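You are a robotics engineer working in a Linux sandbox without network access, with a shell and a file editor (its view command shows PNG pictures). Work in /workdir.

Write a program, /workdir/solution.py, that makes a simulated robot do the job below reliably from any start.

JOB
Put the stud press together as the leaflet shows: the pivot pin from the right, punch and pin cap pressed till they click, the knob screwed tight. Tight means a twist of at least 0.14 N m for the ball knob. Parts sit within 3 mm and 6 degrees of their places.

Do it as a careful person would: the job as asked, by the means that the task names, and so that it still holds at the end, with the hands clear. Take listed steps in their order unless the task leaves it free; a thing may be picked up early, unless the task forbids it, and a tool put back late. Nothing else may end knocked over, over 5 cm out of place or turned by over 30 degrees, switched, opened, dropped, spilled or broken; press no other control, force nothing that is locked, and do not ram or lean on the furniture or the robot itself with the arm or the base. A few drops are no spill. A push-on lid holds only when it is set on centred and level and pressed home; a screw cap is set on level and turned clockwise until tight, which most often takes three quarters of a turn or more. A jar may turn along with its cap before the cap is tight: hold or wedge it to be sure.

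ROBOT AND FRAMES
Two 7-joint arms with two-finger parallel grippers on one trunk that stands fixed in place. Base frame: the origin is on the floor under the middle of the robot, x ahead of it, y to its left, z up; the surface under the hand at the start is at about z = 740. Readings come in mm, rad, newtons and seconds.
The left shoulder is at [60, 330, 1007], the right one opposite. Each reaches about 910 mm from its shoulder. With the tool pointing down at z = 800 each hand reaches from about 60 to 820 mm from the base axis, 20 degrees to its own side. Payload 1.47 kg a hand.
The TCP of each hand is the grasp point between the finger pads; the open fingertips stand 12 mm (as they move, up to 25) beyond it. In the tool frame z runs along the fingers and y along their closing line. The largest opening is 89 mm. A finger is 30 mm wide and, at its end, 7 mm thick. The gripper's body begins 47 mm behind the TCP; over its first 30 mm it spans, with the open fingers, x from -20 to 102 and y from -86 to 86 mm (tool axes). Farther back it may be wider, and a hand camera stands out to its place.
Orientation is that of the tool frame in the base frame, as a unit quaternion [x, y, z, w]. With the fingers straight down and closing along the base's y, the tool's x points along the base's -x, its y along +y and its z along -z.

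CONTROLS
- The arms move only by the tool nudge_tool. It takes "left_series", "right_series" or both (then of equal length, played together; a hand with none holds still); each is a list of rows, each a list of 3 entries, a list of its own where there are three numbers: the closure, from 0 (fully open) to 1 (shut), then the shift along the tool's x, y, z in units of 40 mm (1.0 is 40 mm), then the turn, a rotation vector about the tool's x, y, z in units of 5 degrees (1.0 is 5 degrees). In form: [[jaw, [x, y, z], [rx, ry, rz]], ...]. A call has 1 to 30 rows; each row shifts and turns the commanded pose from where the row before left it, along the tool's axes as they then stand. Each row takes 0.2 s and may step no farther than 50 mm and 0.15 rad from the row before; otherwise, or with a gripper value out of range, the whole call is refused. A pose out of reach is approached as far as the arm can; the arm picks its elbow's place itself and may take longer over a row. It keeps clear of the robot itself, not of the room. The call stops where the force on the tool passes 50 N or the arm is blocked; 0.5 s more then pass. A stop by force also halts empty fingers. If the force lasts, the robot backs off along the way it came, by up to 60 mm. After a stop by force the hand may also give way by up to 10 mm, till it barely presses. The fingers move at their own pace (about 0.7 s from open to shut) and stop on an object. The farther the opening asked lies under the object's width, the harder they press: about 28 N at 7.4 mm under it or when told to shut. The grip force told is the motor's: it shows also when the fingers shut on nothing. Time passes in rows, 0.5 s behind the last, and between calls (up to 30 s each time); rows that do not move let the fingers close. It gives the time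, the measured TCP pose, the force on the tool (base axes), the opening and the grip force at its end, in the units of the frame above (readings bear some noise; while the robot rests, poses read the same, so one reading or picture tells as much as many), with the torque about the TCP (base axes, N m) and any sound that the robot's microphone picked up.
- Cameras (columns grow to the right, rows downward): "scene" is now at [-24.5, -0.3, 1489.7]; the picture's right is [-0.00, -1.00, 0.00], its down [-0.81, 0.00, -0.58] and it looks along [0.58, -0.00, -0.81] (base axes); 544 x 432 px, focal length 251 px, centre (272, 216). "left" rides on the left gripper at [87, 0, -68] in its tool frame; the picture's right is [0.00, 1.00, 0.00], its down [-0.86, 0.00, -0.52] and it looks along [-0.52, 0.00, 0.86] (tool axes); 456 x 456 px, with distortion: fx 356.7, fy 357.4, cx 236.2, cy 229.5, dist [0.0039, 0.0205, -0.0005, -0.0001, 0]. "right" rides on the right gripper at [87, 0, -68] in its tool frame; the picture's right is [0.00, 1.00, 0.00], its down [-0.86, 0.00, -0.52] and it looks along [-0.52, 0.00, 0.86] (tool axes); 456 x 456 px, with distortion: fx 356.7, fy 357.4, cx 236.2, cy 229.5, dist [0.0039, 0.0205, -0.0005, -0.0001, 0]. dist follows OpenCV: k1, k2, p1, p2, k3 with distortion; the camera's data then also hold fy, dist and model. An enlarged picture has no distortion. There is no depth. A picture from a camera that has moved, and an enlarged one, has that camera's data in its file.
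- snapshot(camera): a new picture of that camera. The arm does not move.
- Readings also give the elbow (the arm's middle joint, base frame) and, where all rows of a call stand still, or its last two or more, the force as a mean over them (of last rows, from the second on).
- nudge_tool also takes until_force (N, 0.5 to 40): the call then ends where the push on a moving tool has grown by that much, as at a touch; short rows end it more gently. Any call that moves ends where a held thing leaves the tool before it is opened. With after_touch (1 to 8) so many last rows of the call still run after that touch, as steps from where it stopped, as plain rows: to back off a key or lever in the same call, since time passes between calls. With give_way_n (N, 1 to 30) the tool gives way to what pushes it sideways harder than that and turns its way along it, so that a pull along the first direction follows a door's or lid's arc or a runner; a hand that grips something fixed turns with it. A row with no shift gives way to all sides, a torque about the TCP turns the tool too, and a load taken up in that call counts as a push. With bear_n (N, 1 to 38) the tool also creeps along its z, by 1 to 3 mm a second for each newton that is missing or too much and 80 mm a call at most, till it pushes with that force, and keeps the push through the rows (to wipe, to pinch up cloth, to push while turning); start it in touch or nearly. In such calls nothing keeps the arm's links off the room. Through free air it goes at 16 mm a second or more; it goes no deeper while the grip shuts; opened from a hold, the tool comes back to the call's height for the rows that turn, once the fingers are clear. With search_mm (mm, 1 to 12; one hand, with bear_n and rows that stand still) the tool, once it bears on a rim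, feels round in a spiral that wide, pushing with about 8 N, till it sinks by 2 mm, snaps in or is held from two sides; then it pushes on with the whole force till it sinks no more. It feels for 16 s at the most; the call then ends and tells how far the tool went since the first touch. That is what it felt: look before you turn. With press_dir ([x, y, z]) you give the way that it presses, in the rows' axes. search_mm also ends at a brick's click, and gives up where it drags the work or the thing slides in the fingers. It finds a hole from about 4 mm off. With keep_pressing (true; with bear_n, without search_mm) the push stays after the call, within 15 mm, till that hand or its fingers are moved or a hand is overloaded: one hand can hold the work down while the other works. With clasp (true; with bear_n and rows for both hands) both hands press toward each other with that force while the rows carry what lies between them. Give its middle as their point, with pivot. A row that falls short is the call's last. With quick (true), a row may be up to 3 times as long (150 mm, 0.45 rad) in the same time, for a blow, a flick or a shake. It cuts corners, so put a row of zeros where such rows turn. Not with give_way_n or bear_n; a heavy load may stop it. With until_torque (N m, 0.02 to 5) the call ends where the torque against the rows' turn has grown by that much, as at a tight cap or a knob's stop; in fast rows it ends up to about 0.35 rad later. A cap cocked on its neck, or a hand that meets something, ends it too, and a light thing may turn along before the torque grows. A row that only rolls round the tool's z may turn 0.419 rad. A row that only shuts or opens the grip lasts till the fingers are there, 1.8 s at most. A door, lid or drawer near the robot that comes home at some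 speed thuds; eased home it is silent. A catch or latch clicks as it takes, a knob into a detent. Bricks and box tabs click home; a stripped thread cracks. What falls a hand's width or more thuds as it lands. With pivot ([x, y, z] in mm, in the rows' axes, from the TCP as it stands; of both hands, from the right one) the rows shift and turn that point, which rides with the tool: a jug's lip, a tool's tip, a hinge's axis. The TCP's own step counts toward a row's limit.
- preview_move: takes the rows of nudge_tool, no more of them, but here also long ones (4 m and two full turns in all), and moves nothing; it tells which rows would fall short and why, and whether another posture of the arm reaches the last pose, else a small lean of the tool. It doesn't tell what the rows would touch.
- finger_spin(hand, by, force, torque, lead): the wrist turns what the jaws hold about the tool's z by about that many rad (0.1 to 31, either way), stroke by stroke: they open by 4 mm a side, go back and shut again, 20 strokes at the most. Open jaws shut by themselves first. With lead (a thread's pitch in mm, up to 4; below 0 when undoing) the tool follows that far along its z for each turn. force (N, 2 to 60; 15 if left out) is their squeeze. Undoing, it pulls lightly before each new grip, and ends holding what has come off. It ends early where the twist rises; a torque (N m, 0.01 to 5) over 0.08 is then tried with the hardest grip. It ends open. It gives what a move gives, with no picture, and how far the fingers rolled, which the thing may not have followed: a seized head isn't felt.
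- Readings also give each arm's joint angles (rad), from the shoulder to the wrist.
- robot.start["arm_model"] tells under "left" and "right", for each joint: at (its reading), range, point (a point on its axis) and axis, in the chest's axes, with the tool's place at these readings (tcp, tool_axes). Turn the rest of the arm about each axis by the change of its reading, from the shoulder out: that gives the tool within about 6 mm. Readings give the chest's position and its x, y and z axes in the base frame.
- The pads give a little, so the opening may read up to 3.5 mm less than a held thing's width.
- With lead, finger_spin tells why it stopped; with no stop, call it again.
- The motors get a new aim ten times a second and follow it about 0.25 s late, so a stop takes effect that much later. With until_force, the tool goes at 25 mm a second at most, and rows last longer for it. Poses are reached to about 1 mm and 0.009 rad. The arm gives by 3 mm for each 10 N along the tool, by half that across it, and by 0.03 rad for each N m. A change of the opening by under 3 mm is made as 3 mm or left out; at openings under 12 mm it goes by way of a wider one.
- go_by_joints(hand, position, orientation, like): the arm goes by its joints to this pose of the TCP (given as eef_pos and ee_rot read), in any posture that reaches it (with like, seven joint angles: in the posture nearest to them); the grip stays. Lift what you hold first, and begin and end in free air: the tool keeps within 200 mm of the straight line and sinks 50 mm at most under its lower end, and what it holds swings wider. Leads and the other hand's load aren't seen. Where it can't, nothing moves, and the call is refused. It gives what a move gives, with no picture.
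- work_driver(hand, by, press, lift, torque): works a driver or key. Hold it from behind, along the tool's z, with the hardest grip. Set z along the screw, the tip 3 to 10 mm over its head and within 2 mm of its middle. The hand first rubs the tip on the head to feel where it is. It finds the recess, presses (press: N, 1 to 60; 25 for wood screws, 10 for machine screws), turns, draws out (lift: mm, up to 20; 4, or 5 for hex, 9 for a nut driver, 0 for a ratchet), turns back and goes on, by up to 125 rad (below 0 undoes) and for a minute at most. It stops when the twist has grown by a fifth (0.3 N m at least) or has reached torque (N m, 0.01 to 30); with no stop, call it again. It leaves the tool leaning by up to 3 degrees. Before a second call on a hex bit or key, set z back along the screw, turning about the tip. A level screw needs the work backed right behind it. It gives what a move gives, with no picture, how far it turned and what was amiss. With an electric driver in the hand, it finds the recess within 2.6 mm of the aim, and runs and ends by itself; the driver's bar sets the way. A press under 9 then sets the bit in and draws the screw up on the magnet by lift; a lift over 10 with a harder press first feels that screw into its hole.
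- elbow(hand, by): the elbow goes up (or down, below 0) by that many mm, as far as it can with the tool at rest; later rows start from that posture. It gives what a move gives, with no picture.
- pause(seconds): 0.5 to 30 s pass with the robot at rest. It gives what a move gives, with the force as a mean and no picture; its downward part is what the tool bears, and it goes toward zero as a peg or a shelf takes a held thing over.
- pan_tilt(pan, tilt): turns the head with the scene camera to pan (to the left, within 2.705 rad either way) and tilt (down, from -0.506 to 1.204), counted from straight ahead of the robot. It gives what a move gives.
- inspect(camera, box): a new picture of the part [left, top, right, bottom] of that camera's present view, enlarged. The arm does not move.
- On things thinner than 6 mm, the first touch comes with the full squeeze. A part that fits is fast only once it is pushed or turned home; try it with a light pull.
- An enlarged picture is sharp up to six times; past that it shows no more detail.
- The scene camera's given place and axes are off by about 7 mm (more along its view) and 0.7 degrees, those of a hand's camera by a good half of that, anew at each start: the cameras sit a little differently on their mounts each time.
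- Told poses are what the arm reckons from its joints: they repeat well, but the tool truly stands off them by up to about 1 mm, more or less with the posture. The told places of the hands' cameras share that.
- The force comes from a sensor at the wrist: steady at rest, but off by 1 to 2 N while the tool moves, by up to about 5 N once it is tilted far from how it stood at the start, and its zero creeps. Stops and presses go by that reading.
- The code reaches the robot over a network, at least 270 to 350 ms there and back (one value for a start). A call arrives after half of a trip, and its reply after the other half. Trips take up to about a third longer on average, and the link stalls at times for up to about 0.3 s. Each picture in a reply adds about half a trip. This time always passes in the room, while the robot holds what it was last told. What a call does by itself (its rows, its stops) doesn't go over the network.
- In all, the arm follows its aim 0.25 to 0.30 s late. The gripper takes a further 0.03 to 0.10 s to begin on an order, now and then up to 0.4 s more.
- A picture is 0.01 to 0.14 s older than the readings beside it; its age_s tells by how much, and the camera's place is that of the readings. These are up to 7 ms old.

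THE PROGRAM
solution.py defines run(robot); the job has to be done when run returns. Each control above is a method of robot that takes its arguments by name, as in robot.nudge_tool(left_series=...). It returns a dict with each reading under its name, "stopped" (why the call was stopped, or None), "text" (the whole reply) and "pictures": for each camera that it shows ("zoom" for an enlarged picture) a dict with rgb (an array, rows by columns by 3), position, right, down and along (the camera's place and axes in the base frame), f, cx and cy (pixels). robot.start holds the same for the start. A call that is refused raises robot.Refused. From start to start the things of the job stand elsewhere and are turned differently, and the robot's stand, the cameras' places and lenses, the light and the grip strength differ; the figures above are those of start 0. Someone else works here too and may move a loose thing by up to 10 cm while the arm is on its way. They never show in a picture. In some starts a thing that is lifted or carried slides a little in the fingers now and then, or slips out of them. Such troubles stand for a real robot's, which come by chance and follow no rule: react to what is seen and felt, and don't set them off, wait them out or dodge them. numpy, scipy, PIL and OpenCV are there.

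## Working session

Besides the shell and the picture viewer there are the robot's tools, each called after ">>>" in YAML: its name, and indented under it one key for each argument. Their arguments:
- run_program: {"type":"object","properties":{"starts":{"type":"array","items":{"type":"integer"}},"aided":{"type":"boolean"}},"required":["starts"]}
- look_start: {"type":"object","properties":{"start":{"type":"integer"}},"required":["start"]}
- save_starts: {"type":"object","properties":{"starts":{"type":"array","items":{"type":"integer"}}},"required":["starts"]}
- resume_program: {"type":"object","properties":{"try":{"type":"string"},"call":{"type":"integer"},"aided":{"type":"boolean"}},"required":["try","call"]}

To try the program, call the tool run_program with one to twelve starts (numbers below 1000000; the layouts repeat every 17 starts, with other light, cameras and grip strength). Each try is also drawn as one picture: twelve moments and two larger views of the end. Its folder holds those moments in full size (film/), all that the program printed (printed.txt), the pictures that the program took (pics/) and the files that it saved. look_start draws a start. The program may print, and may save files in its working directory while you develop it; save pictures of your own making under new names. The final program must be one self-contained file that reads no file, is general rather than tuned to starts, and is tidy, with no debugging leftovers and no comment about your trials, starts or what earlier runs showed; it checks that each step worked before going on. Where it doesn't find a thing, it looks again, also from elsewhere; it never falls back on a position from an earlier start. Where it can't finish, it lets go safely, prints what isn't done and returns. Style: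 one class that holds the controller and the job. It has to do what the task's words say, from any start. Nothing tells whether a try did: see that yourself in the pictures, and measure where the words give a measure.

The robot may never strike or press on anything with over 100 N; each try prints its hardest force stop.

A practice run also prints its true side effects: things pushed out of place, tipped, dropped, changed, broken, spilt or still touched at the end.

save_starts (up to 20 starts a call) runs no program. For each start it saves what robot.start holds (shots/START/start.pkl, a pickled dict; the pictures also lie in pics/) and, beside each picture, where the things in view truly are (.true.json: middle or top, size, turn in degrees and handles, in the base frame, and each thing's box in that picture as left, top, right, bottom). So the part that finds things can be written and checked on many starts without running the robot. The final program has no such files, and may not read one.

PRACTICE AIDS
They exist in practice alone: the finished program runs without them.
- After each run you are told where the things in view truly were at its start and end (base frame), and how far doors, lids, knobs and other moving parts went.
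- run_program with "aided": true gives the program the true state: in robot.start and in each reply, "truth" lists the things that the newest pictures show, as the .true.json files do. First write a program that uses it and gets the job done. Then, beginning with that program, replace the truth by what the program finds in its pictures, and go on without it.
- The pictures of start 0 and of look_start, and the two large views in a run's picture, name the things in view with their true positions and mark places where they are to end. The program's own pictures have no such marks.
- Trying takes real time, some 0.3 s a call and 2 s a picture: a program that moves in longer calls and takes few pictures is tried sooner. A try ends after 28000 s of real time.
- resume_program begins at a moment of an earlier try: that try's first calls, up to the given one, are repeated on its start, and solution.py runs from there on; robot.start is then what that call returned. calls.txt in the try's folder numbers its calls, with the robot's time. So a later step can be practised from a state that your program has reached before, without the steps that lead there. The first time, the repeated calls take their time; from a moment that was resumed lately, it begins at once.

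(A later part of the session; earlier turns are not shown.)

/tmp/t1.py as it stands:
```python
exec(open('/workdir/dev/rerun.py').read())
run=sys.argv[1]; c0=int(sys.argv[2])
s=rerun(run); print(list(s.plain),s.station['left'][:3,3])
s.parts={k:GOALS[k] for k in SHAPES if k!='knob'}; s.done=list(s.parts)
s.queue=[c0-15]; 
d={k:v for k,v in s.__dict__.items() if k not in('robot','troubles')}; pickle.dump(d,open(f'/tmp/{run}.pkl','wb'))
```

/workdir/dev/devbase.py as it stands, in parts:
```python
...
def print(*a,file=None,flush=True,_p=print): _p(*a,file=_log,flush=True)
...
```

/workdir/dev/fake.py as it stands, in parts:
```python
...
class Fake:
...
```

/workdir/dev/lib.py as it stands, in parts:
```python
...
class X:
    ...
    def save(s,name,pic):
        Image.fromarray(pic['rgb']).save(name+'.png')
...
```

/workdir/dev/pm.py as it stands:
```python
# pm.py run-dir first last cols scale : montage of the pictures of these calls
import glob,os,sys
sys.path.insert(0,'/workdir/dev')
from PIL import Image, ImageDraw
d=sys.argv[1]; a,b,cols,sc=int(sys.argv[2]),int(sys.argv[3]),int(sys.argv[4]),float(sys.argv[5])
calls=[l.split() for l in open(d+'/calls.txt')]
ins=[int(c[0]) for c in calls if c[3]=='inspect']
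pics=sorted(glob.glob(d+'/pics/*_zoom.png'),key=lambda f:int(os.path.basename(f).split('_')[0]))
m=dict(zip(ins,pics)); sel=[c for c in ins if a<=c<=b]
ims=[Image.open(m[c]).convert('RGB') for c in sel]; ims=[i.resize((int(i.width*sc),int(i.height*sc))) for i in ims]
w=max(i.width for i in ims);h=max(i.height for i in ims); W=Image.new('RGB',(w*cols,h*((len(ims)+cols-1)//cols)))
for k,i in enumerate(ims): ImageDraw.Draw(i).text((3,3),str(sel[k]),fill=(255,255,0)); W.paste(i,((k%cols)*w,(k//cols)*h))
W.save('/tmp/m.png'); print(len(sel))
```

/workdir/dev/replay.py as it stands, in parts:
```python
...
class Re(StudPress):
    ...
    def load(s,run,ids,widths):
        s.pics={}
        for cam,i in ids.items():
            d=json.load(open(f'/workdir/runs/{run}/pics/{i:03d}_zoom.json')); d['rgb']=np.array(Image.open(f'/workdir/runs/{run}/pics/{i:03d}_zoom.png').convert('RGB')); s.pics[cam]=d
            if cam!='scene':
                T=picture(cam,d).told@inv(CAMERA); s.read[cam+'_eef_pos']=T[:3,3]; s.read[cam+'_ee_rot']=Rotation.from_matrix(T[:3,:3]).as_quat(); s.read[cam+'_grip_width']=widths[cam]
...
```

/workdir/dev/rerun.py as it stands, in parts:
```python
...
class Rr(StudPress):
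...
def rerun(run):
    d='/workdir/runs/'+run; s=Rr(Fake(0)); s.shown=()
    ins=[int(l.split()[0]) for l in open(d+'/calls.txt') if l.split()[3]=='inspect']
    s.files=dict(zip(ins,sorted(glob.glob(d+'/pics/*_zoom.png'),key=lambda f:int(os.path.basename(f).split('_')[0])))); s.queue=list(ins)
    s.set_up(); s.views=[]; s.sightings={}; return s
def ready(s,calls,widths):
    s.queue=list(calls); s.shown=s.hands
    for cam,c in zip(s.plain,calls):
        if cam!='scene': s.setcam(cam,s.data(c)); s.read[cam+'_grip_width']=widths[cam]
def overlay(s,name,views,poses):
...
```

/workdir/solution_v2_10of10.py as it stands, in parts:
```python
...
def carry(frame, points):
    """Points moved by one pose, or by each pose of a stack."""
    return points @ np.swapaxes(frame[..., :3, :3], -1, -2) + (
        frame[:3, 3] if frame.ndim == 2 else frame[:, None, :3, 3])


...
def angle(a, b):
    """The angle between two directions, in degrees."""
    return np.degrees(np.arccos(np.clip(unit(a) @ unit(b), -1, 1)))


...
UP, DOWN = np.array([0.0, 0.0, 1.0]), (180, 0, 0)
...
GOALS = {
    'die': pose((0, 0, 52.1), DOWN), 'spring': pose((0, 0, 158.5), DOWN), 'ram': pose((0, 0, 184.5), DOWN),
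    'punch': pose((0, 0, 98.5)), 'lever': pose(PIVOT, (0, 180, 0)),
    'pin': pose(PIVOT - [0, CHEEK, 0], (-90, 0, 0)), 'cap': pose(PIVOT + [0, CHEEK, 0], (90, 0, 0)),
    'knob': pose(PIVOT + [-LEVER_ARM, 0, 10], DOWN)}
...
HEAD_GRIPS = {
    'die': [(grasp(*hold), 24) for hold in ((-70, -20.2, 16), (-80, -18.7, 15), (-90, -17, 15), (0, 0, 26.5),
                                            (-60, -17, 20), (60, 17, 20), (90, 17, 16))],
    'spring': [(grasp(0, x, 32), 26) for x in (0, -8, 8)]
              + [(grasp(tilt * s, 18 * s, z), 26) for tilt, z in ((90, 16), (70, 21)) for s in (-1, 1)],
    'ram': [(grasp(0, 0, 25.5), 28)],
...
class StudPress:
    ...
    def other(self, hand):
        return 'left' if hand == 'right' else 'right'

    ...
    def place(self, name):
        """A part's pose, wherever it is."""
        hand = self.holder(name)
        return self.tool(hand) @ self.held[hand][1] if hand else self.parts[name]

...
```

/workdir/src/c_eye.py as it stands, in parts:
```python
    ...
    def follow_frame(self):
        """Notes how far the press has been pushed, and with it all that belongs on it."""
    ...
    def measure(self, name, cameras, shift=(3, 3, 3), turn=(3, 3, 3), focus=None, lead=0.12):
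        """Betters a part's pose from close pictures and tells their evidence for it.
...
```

View /tmp/m.png

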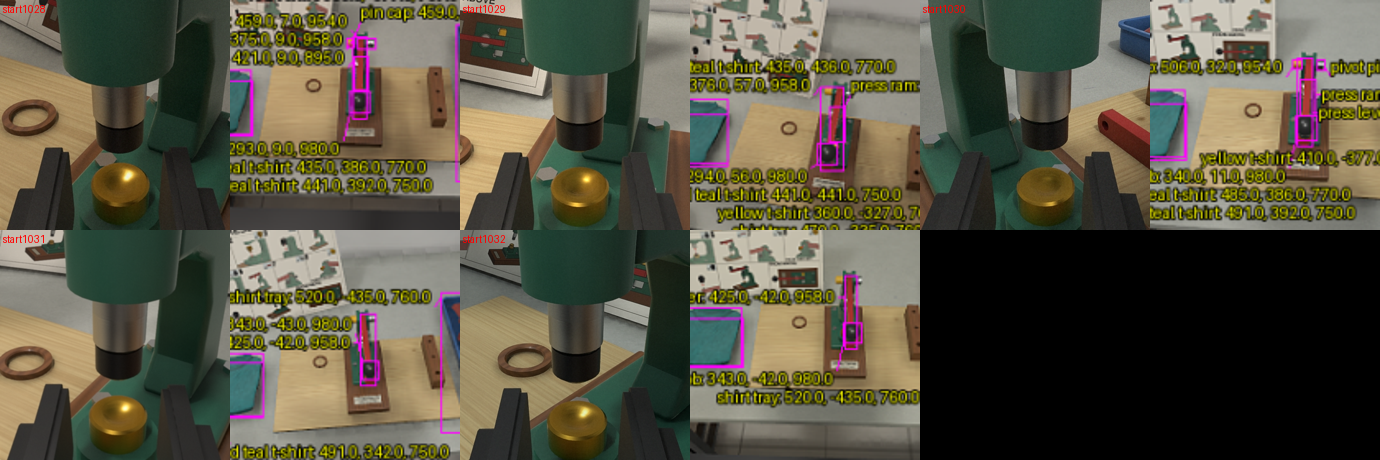

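>>> run_program:
  starts: [1033,1034,1035,1036,1037]

```text
start 1033: the program ran to its end; ended at 1059 s after 520 calls; force stops 0; side effects: none; picture: runs/062_start1033/film.png
truly, at the start (base frame, mm): cup die middle [450.0, -235.0, 791.0], turned -90.0 degrees; return spring middle [606.0, 110.0, 762.0], turned 57.0 degrees; press ram middle [373.0, -184.0, 797.0], turned 72.0 degrees; press lever middle [513.0, -167.0, 765.0], turned -100.0 degrees; pivot pin middle [560.0, -235.0, 777.0], turned 90.0 degrees; stud punch middle [505.0, -235.0, 792.0], turned -90.0 degrees; pin cap middle [446.0, 133.0, 756.0], turned 144.0 degrees; ball knob middle [320.0, 114.0, 759.0], turned -110.0 degrees; press frame middle [480.0, -40.0, 857.0], turned -90.0 degrees; press board middle [475.0, -40.0, 765.0], turned -90.0 degrees; folded teal t-shirt middle [485.0, 336.0, 770.0], turned -89.0 degrees; yellow t-shirt middle [410.0, -427.0, 766.0], its own corners (two of the hem, then the upper outer ends) [[466.0, -382.0, 760.0], [464.0, -414.0, 745.0], [407.0, -399.0, 745.0], [464.0, -531.0, 745.0]], the middle of its top edge [376.0, -443.0, 748.0], 23% lying open; folded teal t-shirt middle [491.0, 342.0, 750.0], turned -91.0 degrees; shirt tray middle [520.0, -435.0, 760.0], turned -90.0 degrees; stud press leaflet middle [800.0, 257.0, 873.0], turned -106.0 degrees
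truly, at the end (base frame, mm): return spring middle [471.0, -42.0, 920.0], turned 28.0 degrees; press ram middle [471.0, -42.0, 895.0], turned 118.0 degrees; press lever middle [425.0, -43.0, 958.0], turned -89.0 degrees; pivot pin middle [509.0, -43.0, 954.0], turned 0.0 degrees; pin cap middle [509.0, -19.0, 954.0], turned -180.0 degrees; ball knob middle [343.0, -44.0, 980.0], turned -101.0 degrees; yellow t-shirt middle [410.0, -427.0, 766.0], its own corners (two of the hem, then the upper outer ends) [[466.0, -382.0, 760.0], [464.0, -414.0, 745.0], [407.0, -399.0, 745.0], [464.0, -531.0, 745.0]], the middle of its top edge [376.0, -443.0, 748.0], 23% lying open; folded teal t-shirt middle [485.0, 336.0, 770.0], turned -89.0 degrees; folded teal t-shirt middle [491.0, 342.0, 750.0], turned -91.0 degrees; shirt tray middle [520.0, -435.0, 760.0], turned -90.0 degrees
The knob stands a twist of 0.24 N m.
The stud press is put together.

start 1034: the program ran to its end; ended at 1829 s after 946 calls; force stops 0; side effects: none; picture: runs/062_start1034/film.png
truly, at the start (base frame, mm): cup die middle [500.0, -235.0, 791.0], turned -90.0 degrees; return spring middle [532.0, 55.0, 762.0], turned -90.0 degrees; press ram middle [680.0, -50.0, 788.0], turned -31.0 degrees; press lever middle [527.0, -155.0, 765.0], turned -90.0 degrees; pivot pin middle [610.0, -235.0, 777.0], turned 90.0 degrees; stud punch middle [555.0, -235.0, 792.0], turned -90.0 degrees; pin cap middle [352.0, 127.0, 747.0], turned 54.0 degrees; ball knob middle [459.0, 92.0, 768.0], turned 16.0 degrees; press frame middle [530.0, -40.0, 857.0], turned -90.0 degrees; yellow t-shirt middle [460.0, -427.0, 766.0], its own corners (two of the hem, then the upper outer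 ends) [[516.0, -382.0, 760.0], [514.0, -414.0, 745.0], [457.0, -399.0, 745.0], [514.0, -531.0, 745.0]], the middle of its top edge [426.0, -443.0, 748.0], 23% lying open; press board middle [525.0, -40.0, 765.0], turned -90.0 degrees; folded teal t-shirt middle [535.0, 336.0, 770.0], turned -89.0 degrees; folded teal t-shirt middle [541.0, 342.0, 750.0], turned -91.0 degrees; shirt tray middle [570.0, -435.0, 760.0], turned -90.0 degrees; stud press leaflet middle [821.0, 223.0, 873.0], turned -93.0 degrees; red t-shirt middle [686.0, -427.0, 767.0], its own corners (two of the hem, then the upper outer ends) [[775.0, -408.0, 746.0], [704.0, -349.0, 759.0], [630.0, -340.0, 755.0], [721.0, -529.0, 745.0]], the middle of its top edge [578.0, -395.0, 758.0], 24% lying open
truly, at the end (base frame, mm): return spring middle [520.0, -42.0, 920.0], turned -30.0 degrees; press ram middle [520.0, -42.0, 895.0], turned -17.0 degrees; press lever middle [474.0, -42.0, 958.0], turned -90.0 degrees; pivot pin middle [558.0, -43.0, 954.0], turned 0.0 degrees; pin cap middle [558.0, -19.0, 954.0], turned 0.0 degrees; ball knob middle [392.0, -43.0, 980.0], turned -10.0 degrees; yellow t-shirt middle [460.0, -427.0, 766.0], its own corners (two of the hem, then the upper outer ends) [[516.0, -382.0, 760.0], [514.0, -414.0, 745.0], [457.0, -399.0, 745.0], [514.0, -531.0, 745.0]], the middle of its top edge [426.0, -443.0, 748.0], 23% lying open; folded teal t-shirt middle [535.0, 336.0, 770.0], turned -89.0 degrees; folded teal t-shirt middle [541.0, 342.0, 750.0], turned -91.0 degrees; shirt tray middle [570.0, -435.0, 760.0], turned -90.0 degrees
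truly, parts that move: brown mailer left inner wall turns from 90 (shut) to 0 (open) degrees: 0 at the start, 0 to 0 on the way, 0 at the end; brown mailer left wall top turns from 90 (shut) to 0 (open) degrees: 0 at the start, 0 to 0 on the way, 0 at the end; brown mailer left outer wall turns from 90 (shut) to 0 (open) degrees: -0 at the start, -0 to -0 on the way, -0 at the end; brown mailer left back ear turns from 90 (shut) to 0 (open) degrees: 0 at the start, 0 to 0 on the way, 0 at the end; brown mailer left front ear turns from 90 (shut) to 0 (open) degrees: -0 at the start, -0 to -0 on the way, -0 at the end
At the ram: the ram doesn't go in.
At the ram: the ram slipped out.
At the ram: the spring isn't in its place.
At the spring: the left hand met something on its way to the spring.
At the spring: no hand can take the spring.
The knob stands a twist of 0.23 N m.
The stud press is put together.

start 1035: the program ran to its end; ended at 1084 s after 540 calls; force stops 0; side effects: none; picture: runs/062_start1035/film.png
truly, at the start (base frame, mm): cup die middle [450.0, -185.0, 791.0], turned -90.0 degrees; return spring middle [605.0, 141.0, 762.0], turned 144.0 degrees; press ram middle [478.0, 155.0, 797.0], turned 112.0 degrees; press lever middle [364.0, -100.0, 765.0], turned -96.0 degrees; pivot pin middle [560.0, -185.0, 777.0], turned 90.0 degrees; stud punch middle [505.0, -185.0, 792.0], turned -90.0 degrees; pin cap middle [368.0, 197.0, 756.0], turned 10.0 degrees; ball knob middle [388.0, 144.0, 768.0], turned -160.0 degrees; yellow t-shirt middle [410.0, -377.0, 766.0], its own corners (two of the hem, then the upper outer ends) [[466.0, -332.0, 760.0], [464.0, -364.0, 745.0], [407.0, -349.0, 745.0], [464.0, -481.0, 745.0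]], the middle of its top edge [376.0, -393.0, 748.0], 23% lying open; press frame middle [480.0, 10.0, 857.0], turned -90.0 degrees; press board middle [475.0, 10.0, 765.0], turned -90.0 degrees; shirt tray middle [520.0, -385.0, 760.0], turned -90.0 degrees; red t-shirt middle [636.0, -377.0, 767.0], its own corners (two of the hem, then the upper outer ends) [[725.0, -358.0, 746.0], [654.0, -299.0, 759.0], [580.0, -290.0, 755.0], [671.0, -479.0, 745.0]], the middle of its top edge [528.0, -345.0, 758.0], 24% lying open; folded teal t-shirt middle [485.0, 386.0, 770.0], turned -89.0 degrees; folded teal t-shirt middle [491.0, 392.0, 750.0], turned -91.0 degrees
truly, at the end (base frame, mm): return spring middle [471.0, 8.0, 920.0], turned 114.0 degrees; press ram middle [471.0, 8.0, 895.0], turned 83.0 degrees; press lever middle [424.0, 8.0, 958.0], turned -90.0 degrees; pivot pin middle [508.0, 7.0, 954.0], turned 1.0 degrees; pin cap middle [508.0, 31.0, 954.0], turned 1.0 degrees; ball knob middle [342.0, 8.0, 980.0], turned 177.0 degrees; yellow t-shirt middle [410.0, -377.0, 766.0], its own corners (two of the hem, then the upper outer ends) [[466.0, -332.0, 760.0], [464.0, -364.0, 745.0], [407.0, -349.0, 745.0], [464.0, -481.0, 745.0]], the middle of its top edge [376.0, -393.0, 748.0], 23% lying open; folded teal t-shirt middle [485.0, 386.0, 770.0], turned -89.0 degrees; folded teal t-shirt middle [491.0, 392.0, 750.0], turned -91.0 degrees; shirt tray middle [520.0, -385.0, 760.0], turned -90.0 degrees; address label middle [583.0, -635.0, 815.0], turned -90.0 degrees
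The knob stands a twist of 0.23 N m.
The stud press is put together.

start 1036: the program ran to its end; ended at 1132 s after 561 calls; force stops 0; side effects: none; picture: runs/062_start1036/film.png
truly, at the start (base frame, mm): cup die middle [400.0, -185.0, 791.0], turned -90.0 degrees; return spring middle [333.0, 228.0, 762.0], turned -100.0 degrees; press ram middle [484.0, 196.0, 797.0], turned 158.0 degrees; press lever middle [426.0, -105.0, 765.0], turned -90.0 degrees; pivot pin middle [510.0, -185.0, 777.0], turned 90.0 degrees; stud punch middle [455.0, -185.0, 792.0], turned -90.0 degrees; pin cap middle [396.0, 224.0, 756.0], turned -143.0 degrees; ball knob middle [406.0, 158.0, 768.0], turned -155.0 degrees; press frame middle [430.0, 10.0, 857.0], turned -90.0 degrees; press board middle [425.0, 10.0, 765.0], turned -90.0 degrees; folded teal t-shirt middle [435.0, 386.0, 770.0], turned -89.0 degrees; yellow t-shirt middle [360.0, -377.0, 766.0], its own corners (two of the hem, then the upper outer ends) [[416.0, -332.0, 760.0], [413.0, -364.0, 745.0], [357.0, -349.0, 745.0], [414.0, -481.0, 745.0]], the middle of its top edge [326.0, -393.0, 748.0], 23% lying open; folded teal t-shirt middle [441.0, 391.0, 750.0], turned -91.0 degrees
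truly, at the end (base frame, mm): return spring middle [420.0, 10.0, 920.0], turned -115.0 degrees; press ram middle [420.0, 9.0, 895.0], turned -85.0 degrees; press lever middle [374.0, 10.0, 958.0], turned -91.0 degrees; pivot pin middle [458.0, 8.0, 954.0], turned -1.0 degrees; pin cap middle [458.0, 32.0, 954.0], turned -1.0 degrees; ball knob middle [292.0, 11.0, 980.0], turned -179.0 degrees; yellow t-shirt middle [360.0, -377.0, 766.0], its own corners (two of the hem, then the upper outer ends) [[416.0, -332.0, 760.0], [413.0, -364.0, 745.0], [357.0, -349.0, 745.0], [414.0, -481.0, 745.0]], the middle of its top edge [326.0, -393.0, 748.0], 23% lying open; folded teal t-shirt middle [435.0, 386.0, 770.0], turned -89.0 degrees; folded teal t-shirt middle [441.0, 391.0, 750.0], turned -91.0 degrees; shirt tray middle [470.0, -385.0, 760.0], turned -90.0 degrees; address label middle [533.0, -635.0, 815.0], turned -90.0 degrees; red t-shirt middle [585.0, -378.0, 767.0], its own corners (two of the hem, then the upper outer ends) [[674.0, -358.0, 746.0], [604.0, -299.0, 759.0], [530.0, -290.0, 755.0], [620.0, -479.0, 745.0]], the middle of its top edge [478.0, -345.0, 758.0], 24% lying open
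At the ram: the ram slipped out.
The knob stands a twist of 0.22 N m.
The stud press is put together.

start 1037: the program ran to its end; ended at 1266 s after 523 calls; force stops 0; side effects: press spring on the floor; picture: runs/062_start1037/film.png
truly, at the start (base frame, mm): cup die middle [450.0, -235.0, 791.0], turned -90.0 degrees; return spring middle [640.0, 61.0, 752.0], turned -87.0 degrees; press ram middle [516.0, 111.0, 797.0], turned -79.0 degrees; press lever middle [477.0, -155.0, 765.0], turned -90.0 degrees; pivot pin middle [560.0, -235.0, 777.0], turned 90.0 degrees; stud punch middle [505.0, -235.0, 792.0], turned -90.0 degrees; pin cap middle [463.0, 137.0, 756.0], turned -43.0 degrees; ball knob middle [403.0, 54.0, 768.0], turned -170.0 degrees; press frame middle [480.0, -40.0, 857.0], turned -90.0 degrees; press board middle [475.0, -40.0, 765.0], turned -90.0 degrees; yellow t-shirt middle [410.0, -427.0, 766.0], its own corners (two of the hem, then the upper outer ends) [[466.0, -382.0, 760.0], [464.0, -414.0, 745.0], [407.0, -399.0, 745.0], [464.0, -531.0, 745.0]], the middle of its top edge [376.0, -443.0, 748.0], 23% lying open; shirt tray middle [520.0, -435.0, 760.0], turned -90.0 degrees; folded teal t-shirt middle [485.0, 336.0, 770.0], turned -89.0 degrees; red t-shirt middle [636.0, -427.0, 767.0], its own corners (two of the hem, then the upper outer ends) [[725.0, -408.0, 746.0], [654.0, -349.0, 759.0], [580.0, -340.0, 755.0], [671.0, -529.0, 745.0]], the middle of its top edge [528.0, -395.0, 758.0], 24% lying open; folded teal t-shirt middle [491.0, 342.0, 750.0], turned -91.0 degrees
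truly, at the end (base frame, mm): cup die middle [472.0, -40.0, 801.0], turned -92.0 degrees; return spring middle [187.0, -208.0, 13.0], turned 131.0 degrees; press ram middle [386.0, -14.0, 778.0], turned -108.0 degrees; press lever middle [477.0, -155.0, 765.0], turned -90.0 degrees; pivot pin middle [561.0, -235.0, 777.0], turned 90.0 degrees; stud punch middle [506.0, -235.0, 792.0], turned -90.0 degrees; pin cap middle [464.0, 137.0, 756.0], turned -43.0 degrees; ball knob middle [404.0, 54.0, 768.0], turned -170.0 degrees; yellow t-shirt middle [410.0, -427.0, 766.0], its own corners (two of the hem, then the upper outer ends) [[466.0, -382.0, 760.0], [464.0, -414.0, 745.0], [407.0, -399.0, 745.0], [464.0, -531.0, 745.0]], the middle of its top edge [376.0, -443.0, 748.0], 23% lying open; folded teal t-shirt middle [485.0, 336.0, 770.0], turned -89.0 degrees; folded teal t-shirt middle [491.0, 342.0, 750.0], turned -91.0 degrees; shirt tray middle [520.0, -435.0, 760.0], turned -90.0 degrees
At the ram: the ram isn't in its place.
At the ram: the spring isn't in its place.
At the spring: the left arm can't get to its place.
At the spring: no hand can take the spring.
At the spring: the left arm can't get to its place.
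At the spring: the left arm can't get to its place.
At the spring: the left arm can't get to its place.
At the spring: the left arm can't get to its place.
At the spring: the left arm can't get to its place.
At the spring: the left arm can't get to its place.
Not fitted: spring, ram, punch, lever, pin, cap, knob.
```

```bash
cd /workdir && cp solution.py solution_v3.py && cp -r src src_v3; python3 - <<'E'
for r,a,b in (('062_start1037',140,300),('062_start1034',140,380)):
    L=[l.split() for l in open(f'runs/{r}/calls.txt')]
    print(r,' '.join(l[0]+l[3][0] for l in L[a:b]))
E
python3 dev/pm.py runs/062_start1037 140 225 7 0.42
```

```text
062_start1037 141n 142n 143n 144n 145i 146i 147i 148g 149g 150g 151g 152g 153g 154g 155i 156n 157g 158i 159i 160n 161n 162n 163n 164g 165g 166g 167g 168n 169g 170i 171i 172n 173n 174n 175n 176n 177g 178g 179g 180g 181i 182n 183g 184g 185i 186i 187i 188i 189n 190i 191i 192i 193n 194n 195n 196n 197n 198n 199n 200n 201n 202n 203n 204n 205n 206n 207n 208n 209n 210n 211n 212n 213n 214n 215n 216n 217n 218n 219n 220n 221n 222n 223n 224n 225n 226n 227n 228n 229n 230n 231n 232n 233n 234n 235n 236n 237n 238n 239n 240n 241n 242n 243n 244n 245n 246n 247n 248n 249n 250n 251n 252n 253n 254n 255n 256i 257i 258i 259g 260g 261g 262i 263g 264g 265i 266i 267i 268i 269n 270n 271g 272g 273i 274i 275i 276i 277i 278g 279i 280i 281i 282i 283n 284n 285g 286g 287i 288i 289i 290i 291i 292g 293i 294i 295i 296i 297i 298g 299g 300g
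062_start1034 141i 142i 143g 144g 145g 146g 147g 148g 149g 150i 151n 152g 153g 154i 155i 156n 157n 158n 159n 160g 161g 162g 163i 164g 165g 166g 167n 168g 169i 170i 171n 172n 173n 174n 175n 176g 177g 178g 179g 180g 181i 182n 183g 184g 185g 186i 187i 188i 189i 190n 191i 192i 193i 194n 195n 196n 197n 198n 199n 200n 201n 202n 203n 204n 205n 206n 207n 208n 209n 210n 211n 212n 213n 214n 215n 216n 217n 218n 219n 220n 221n 222n 223n 224n 225n 226n 227n 228n 229n 230n 231n 232n 233n 234n 235n 236n 237n 238n 239n 240n 241n 242n 243n 244n 245n 246n 247n 248n 249n 250n 251n 252n 253n 254n 255n 256n 257n 258n 259n 260n 261n 262n 263n 264n 265n 266n 267n 268n 269n 270n 271n 272n 273n 274n 275n 276n 277n 278n 279n 280n 281n 282n 283n 284n 285n 286n 287g 288g 289g 290g 291i 292i 293i 294i 295i 296g 297i 298i 299i 300i 301g 302i 303g 304g 305g 306g 307i 308n 309g 310g 311g 312g 313i 314i 315i 316i 317n 318i 319i 320i 321n 322n 323n 324n 325n 326n 327n 328n 329n 330n 331n 332n 333n 334g 335g 336g 337g 338g 339g 340g 341g 342i 343i 344i 345i 346i 347g 348i 349i 350i 351i 352n 353n 354g 355i 356i 357i 358i 359i 360g 361g 362i 363i 364i 365i 366i 367g 368g 369i 370i 371i 372i 373g 374g 375g 376i 377i 378i 379i 380i
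17
```

View /tmp/m.png

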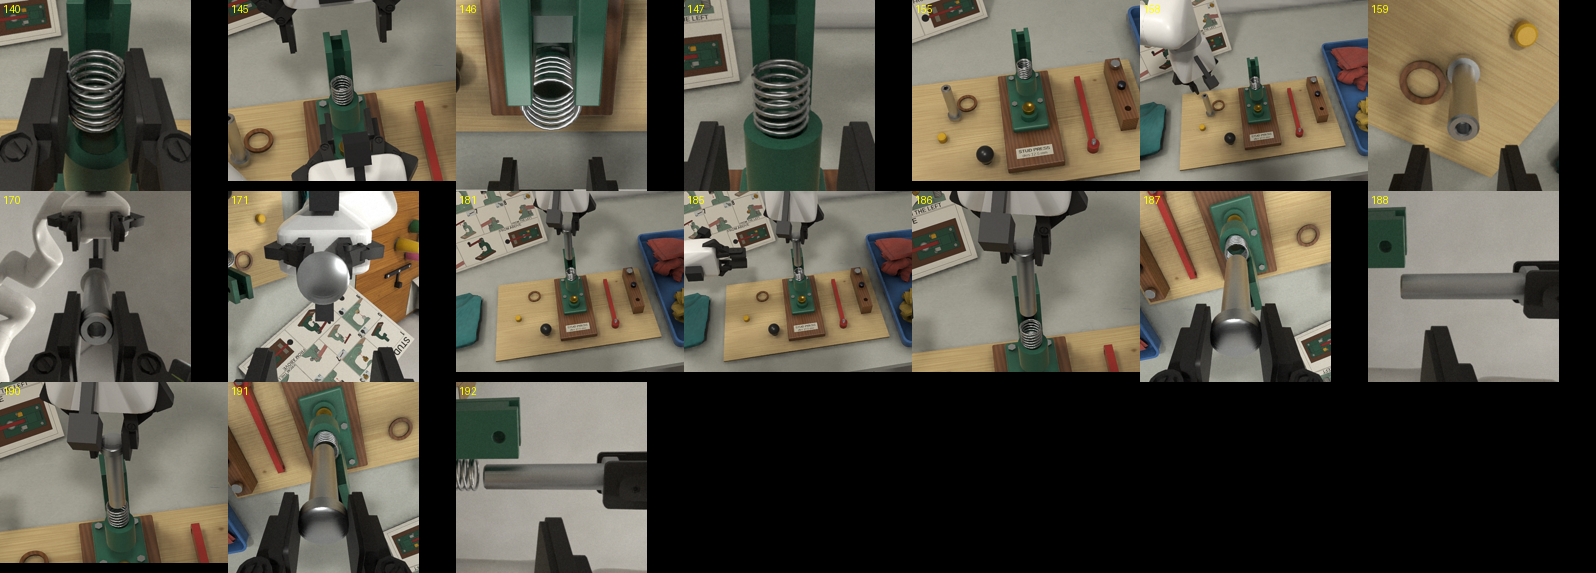

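```bash
cd /workdir && python3 dev/pm.py runs/062_start1037 256 283 7 0.42; cp /tmp/m.png /tmp/a.png; python3 dev/pm.py runs/062_start1034 186 320 8 0.37;  python3 - <<'E'
from PIL import Image
I=[Image.open(f'/tmp/{x}.png') for x in 'am']
W=Image.new('RGB',(max(i.width for i in I),sum(i.height for i in I)));y=0
for i in I: W.paste(i,(0,y)); y+=i.height
print(W.size); W.thumbnail((1600,1500)); W.save('/tmp/m.png')
E
(OMP_NUM_THREADS=1 python3 /tmp/t1.py 062_start1037 514 & OMP_NUM_THREADS=1 python3 /tmp/t1.py 062_start1034 457; wait); sed -n 192,256p runs/062_start1037/calls.txt | awk '{printf "%s:%.1f ", $1, $2-p; p=$2}'; echo;  sed -n 193,287p runs/062_start1034/calls.txt | awk '{printf "%s:%.1f ", $1, $2-p; p=$2}'
```

```text
17
25
(1608, 1245)
['scene', 'right', 'left'] [521.16 -40.46 749.25]
['scene', 'right', 'left'] [469.35 -37.79 750.76]
192:351.9 193:2.7 194:2.5 195:1.1 196:1.7 197:1.1 198:1.9 199:1.0 200:1.7 201:1.1 202:1.7 203:1.1 204:1.7 205:1.1 206:1.7 207:1.1 208:1.7 209:1.1 210:2.8 211:1.1 212:1.9 213:1.1 214:2.1 215:1.1 216:2.0 217:1.1 218:6.9 219:3.2 220:1.0 221:1.7 222:1.0 223:1.7 224:1.1 225:1.5 226:1.1 227:1.6 228:1.0 229:1.7 230:1.0 231:1.6 232:1.1 233:1.8 234:1.1 235:1.7 236:1.1 237:1.7 238:1.0 239:2.0 240:1.0 241:1.9 242:1.1 243:2.1 244:1.1 245:1.5 246:1.0 247:1.8 248:1.0 249:1.7 250:1.9 251:1.5 252:1.0 253:1.9 254:1.3 255:1.9 256:0.3 
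193:335.8 194:2.6 195:2.4 196:1.0 197:2.0 198:1.1 199:1.7 200:1.1 201:1.8 202:1.0 203:1.8 204:1.1 205:1.8 206:1.2 207:1.8 208:1.1 209:2.9 210:1.0 211:1.9 212:1.0 213:1.8 214:1.2 215:1.8 216:1.1 217:1.9 218:1.0 219:1.8 220:1.2 221:1.7 222:1.0 223:2.0 224:1.0 225:1.8 226:1.2 227:1.8 228:1.1 229:1.9 230:1.1 231:1.7 232:1.1 233:1.9 234:1.1 235:2.0 236:1.1 237:1.7 238:1.1 239:1.8 240:1.0 241:1.9 242:1.0 243:1.8 244:1.1 245:1.8 246:1.0 247:1.8 248:1.0 249:1.9 250:1.0 251:1.8 252:1.0 253:1.9 254:1.1 255:1.8 256:1.1 257:1.7 258:1.0 259:1.9 260:1.0 261:1.9 262:1.0 263:1.6 264:1.1 265:1.7 266:1.0 267:1.9 268:1.0 269:1.7 270:1.1 271:1.9 272:1.1 273:1.6 274:1.1 275:1.8 276:1.1 277:1.7 278:1.0 279:1.7 280:1.0 281:1.8 282:1.1 283:1.7 284:1.0 285:2.7 286:2.0 287:2.4 
```

View /tmp/m.png

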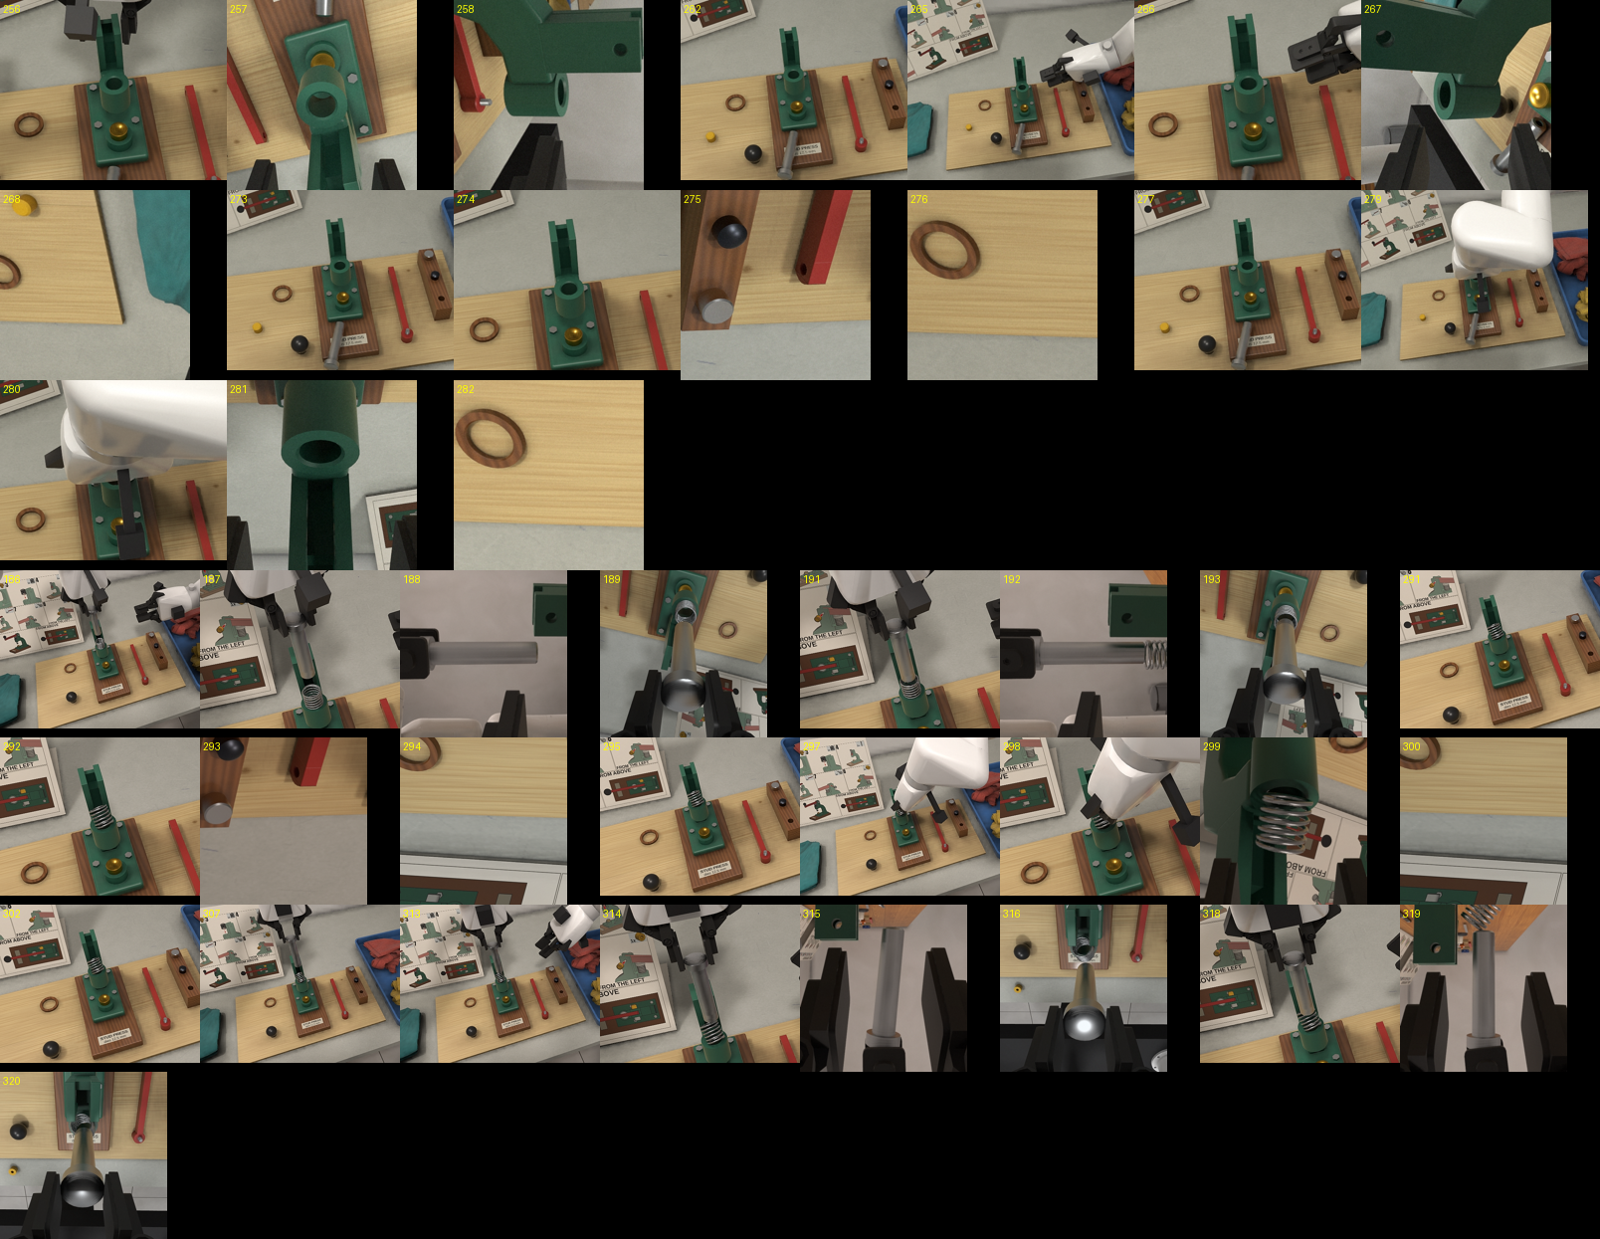

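```bash
cd /workdir && cat > /tmp/t4.py <<'E'
exec(open('/workdir/dev/rerun.py').read())
rows=[]
for run,c1,c2,f,hand in (('062_start1037',186,190,155,'right'),('062_start1034',187,191,150,'left')):
  for seed in range(3):
   for lead in (0.3,):
    s=Rr(Fake(0)); s.__dict__.update(pickle.load(open(f'/tmp/{run}.pkl','rb'))); s.rng=np.random.default_rng(seed)
    s.parts={k:GOALS[k] for k in('die','spring')}; s.done=list(s.parts)
    W={hand:27.5,s.other(hand):31}
    s.queue=[f]; s.shown=(); s.follow_frame()
    s.held[hand]=('ram',HEAD_GRIPS['ram'][0][0])
    for c,size in ((c1,1),(c2,0.4)):
        ready(s,[c,c+1,c+2],W); before=s.place('ram'); V=[]; lk=s.look; N=[]; nr=s.narrow
        def look(*a,**k): V.append(lk(*a,**k)); return V[-1]
        def narrow(*a,**k): N.append(nr(*a,**k)); return N[-1]
        s.look=look; s.narrow=narrow; ev=s.measure('ram',s.plain,np.multiply((3,1,3),size),np.multiply((1.5,4,1.5),size),None,0.12 if size==1 else lead); del s.look,s.narrow
        at=s.place('ram'); tip=lambda T: (carry(T,UP*86)-s.goals['spring'][:3,3]).round(1).tolist()
        print(run[-4:],seed,size,'before',tip(before),'tip',tip(at),round(angle(at[:3,2],-UP),1),'grip',s.held[hand][1][:3,3],[(tip(p),e) for p,e in N])
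        if seed==0: rows.append(overlay(s,'ram',V,[at,N[1][0]]))
Image.fromarray(np.vstack(rows[:2])).save('/tmp/m.png');Image.fromarray(np.vstack(rows[2:])).save('/tmp/m2.png')
E
python3 /tmp/t4.py
```

```text
1037 0 1 before [-2.2, 0.8, 50.4] tip [0.1, 1.3, 54.0] 0.8 grip [-2.42  0.13 21.97] [([-0.1, 1.6, 54.1], array([0.12, 0.14, 0.26])), ([-0.2, 1.5, 54.3], array([0.12, 0.13, 0.25]))]
1037 0 0.4 before [0.2, 0.1, 31.1] tip [0.0, -0.0, 31.0] 0.2 grip [-2.31  0.13 22.07] [([0.1, 0.1, 31.1], array([0.1 , 0.14, 0.33])), ([-0.1, 0.0, 31.0], array([0.08, 0.13, 0.33]))]
1037 1 1 before [-2.2, 0.8, 50.4] tip [0.0, 1.4, 54.1] 0.8 grip [-2.45  0.1  21.8 ] [([-0.0, 1.7, 54.2], array([0.12, 0.15, 0.25])), ([0.4, 1.7, 54.8], array([0.11, 0.15, 0.26]))]
1037 1 0.4 before [0.1, 0.1, 31.3] tip [0.0, -0.0, 31.0] 0.2 grip [-2.34  0.13 22.04] [([0.2, 0.2, 31.2], array([0.1 , 0.14, 0.33])), ([-0.0, 0.2, 31.3], array([0.1 , 0.14, 0.32]))]
1037 2 1 before [-2.2, 0.8, 50.4] tip [0.1, 1.4, 55.1] 0.9 grip [-2.36 -0.05 20.83] [([0.2, 1.6, 55.0], array([0.11, 0.16, 0.25])), ([0.5, 2.0, 54.5], array([0.12, 0.15, 0.24]))]
1037 2 0.4 before [0.2, 0.2, 32.2] tip [0.2, 0.1, 32.0] 0.2 grip [-2.24 -0.02 21.03] [([0.1, 0.3, 31.7], array([0.11, 0.15, 0.3 ])), ([0.3, 0.3, 31.3], array([0.11, 0.14, 0.3 ]))]
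1034 0 1 before [1.5, -1.7, 52.3] tip [-0.1, -1.5, 55.1] 0.3 grip [ 2.04  0.78 22.63] [([-0.6, -1.0, 54.6], array([0.2 , 0.33, 0.14])), ([-0.6, -0.9, 54.8], array([0.19, 0.33, 0.14]))]
1034 0 0.4 before [-0.3, 0.2, 32.1] tip [-0.3, -0.1, 27.9] 0.2 grip [ 2.08  0.53 26.83] [([-0.3, 0.2, 28.3], array([0.19, 0.32, 0.16])), ([-0.2, 0.3, 27.5], array([0.2 , 0.32, 0.2 ]))]
1034 1 1 before [1.5, -1.7, 52.3] tip [-0.1, -1.5, 55.1] 0.3 grip [ 2.04  0.77 22.62] [([-0.6, -0.7, 54.8], array([0.18, 0.36, 0.14])), ([-0.6, -0.6, 54.9], array([0.19, 0.35, 0.13]))]
1034 1 0.4 before [-0.3, 0.2, 32.1] tip [-0.3, -0.1, 27.9] 0.2 grip [ 2.08  0.53 26.83] [([-0.3, 0.1, 28.6], array([0.18, 0.31, 0.15])), ([-0.4, 0.2, 27.8], array([0.2 , 0.33, 0.18]))]
1034 2 1 before [1.5, -1.7, 52.3] tip [-0.1, -1.5, 55.1] 0.3 grip [ 2.04  0.77 22.63] [([-0.7, -0.9, 54.8], array([0.19, 0.37, 0.13])), ([-0.7, -0.9, 55.0], array([0.18, 0.35, 0.13]))]
1034 2 0.4 before [-0.3, 0.2, 32.1] tip [-0.3, -0.1, 27.9] 0.2 grip [ 2.08  0.53 26.82] [([-0.5, 0.2, 28.6], array([0.18, 0.3 , 0.15])), ([-0.3, -0.0, 27.5], array([0.19, 0.33, 0.18]))]
```

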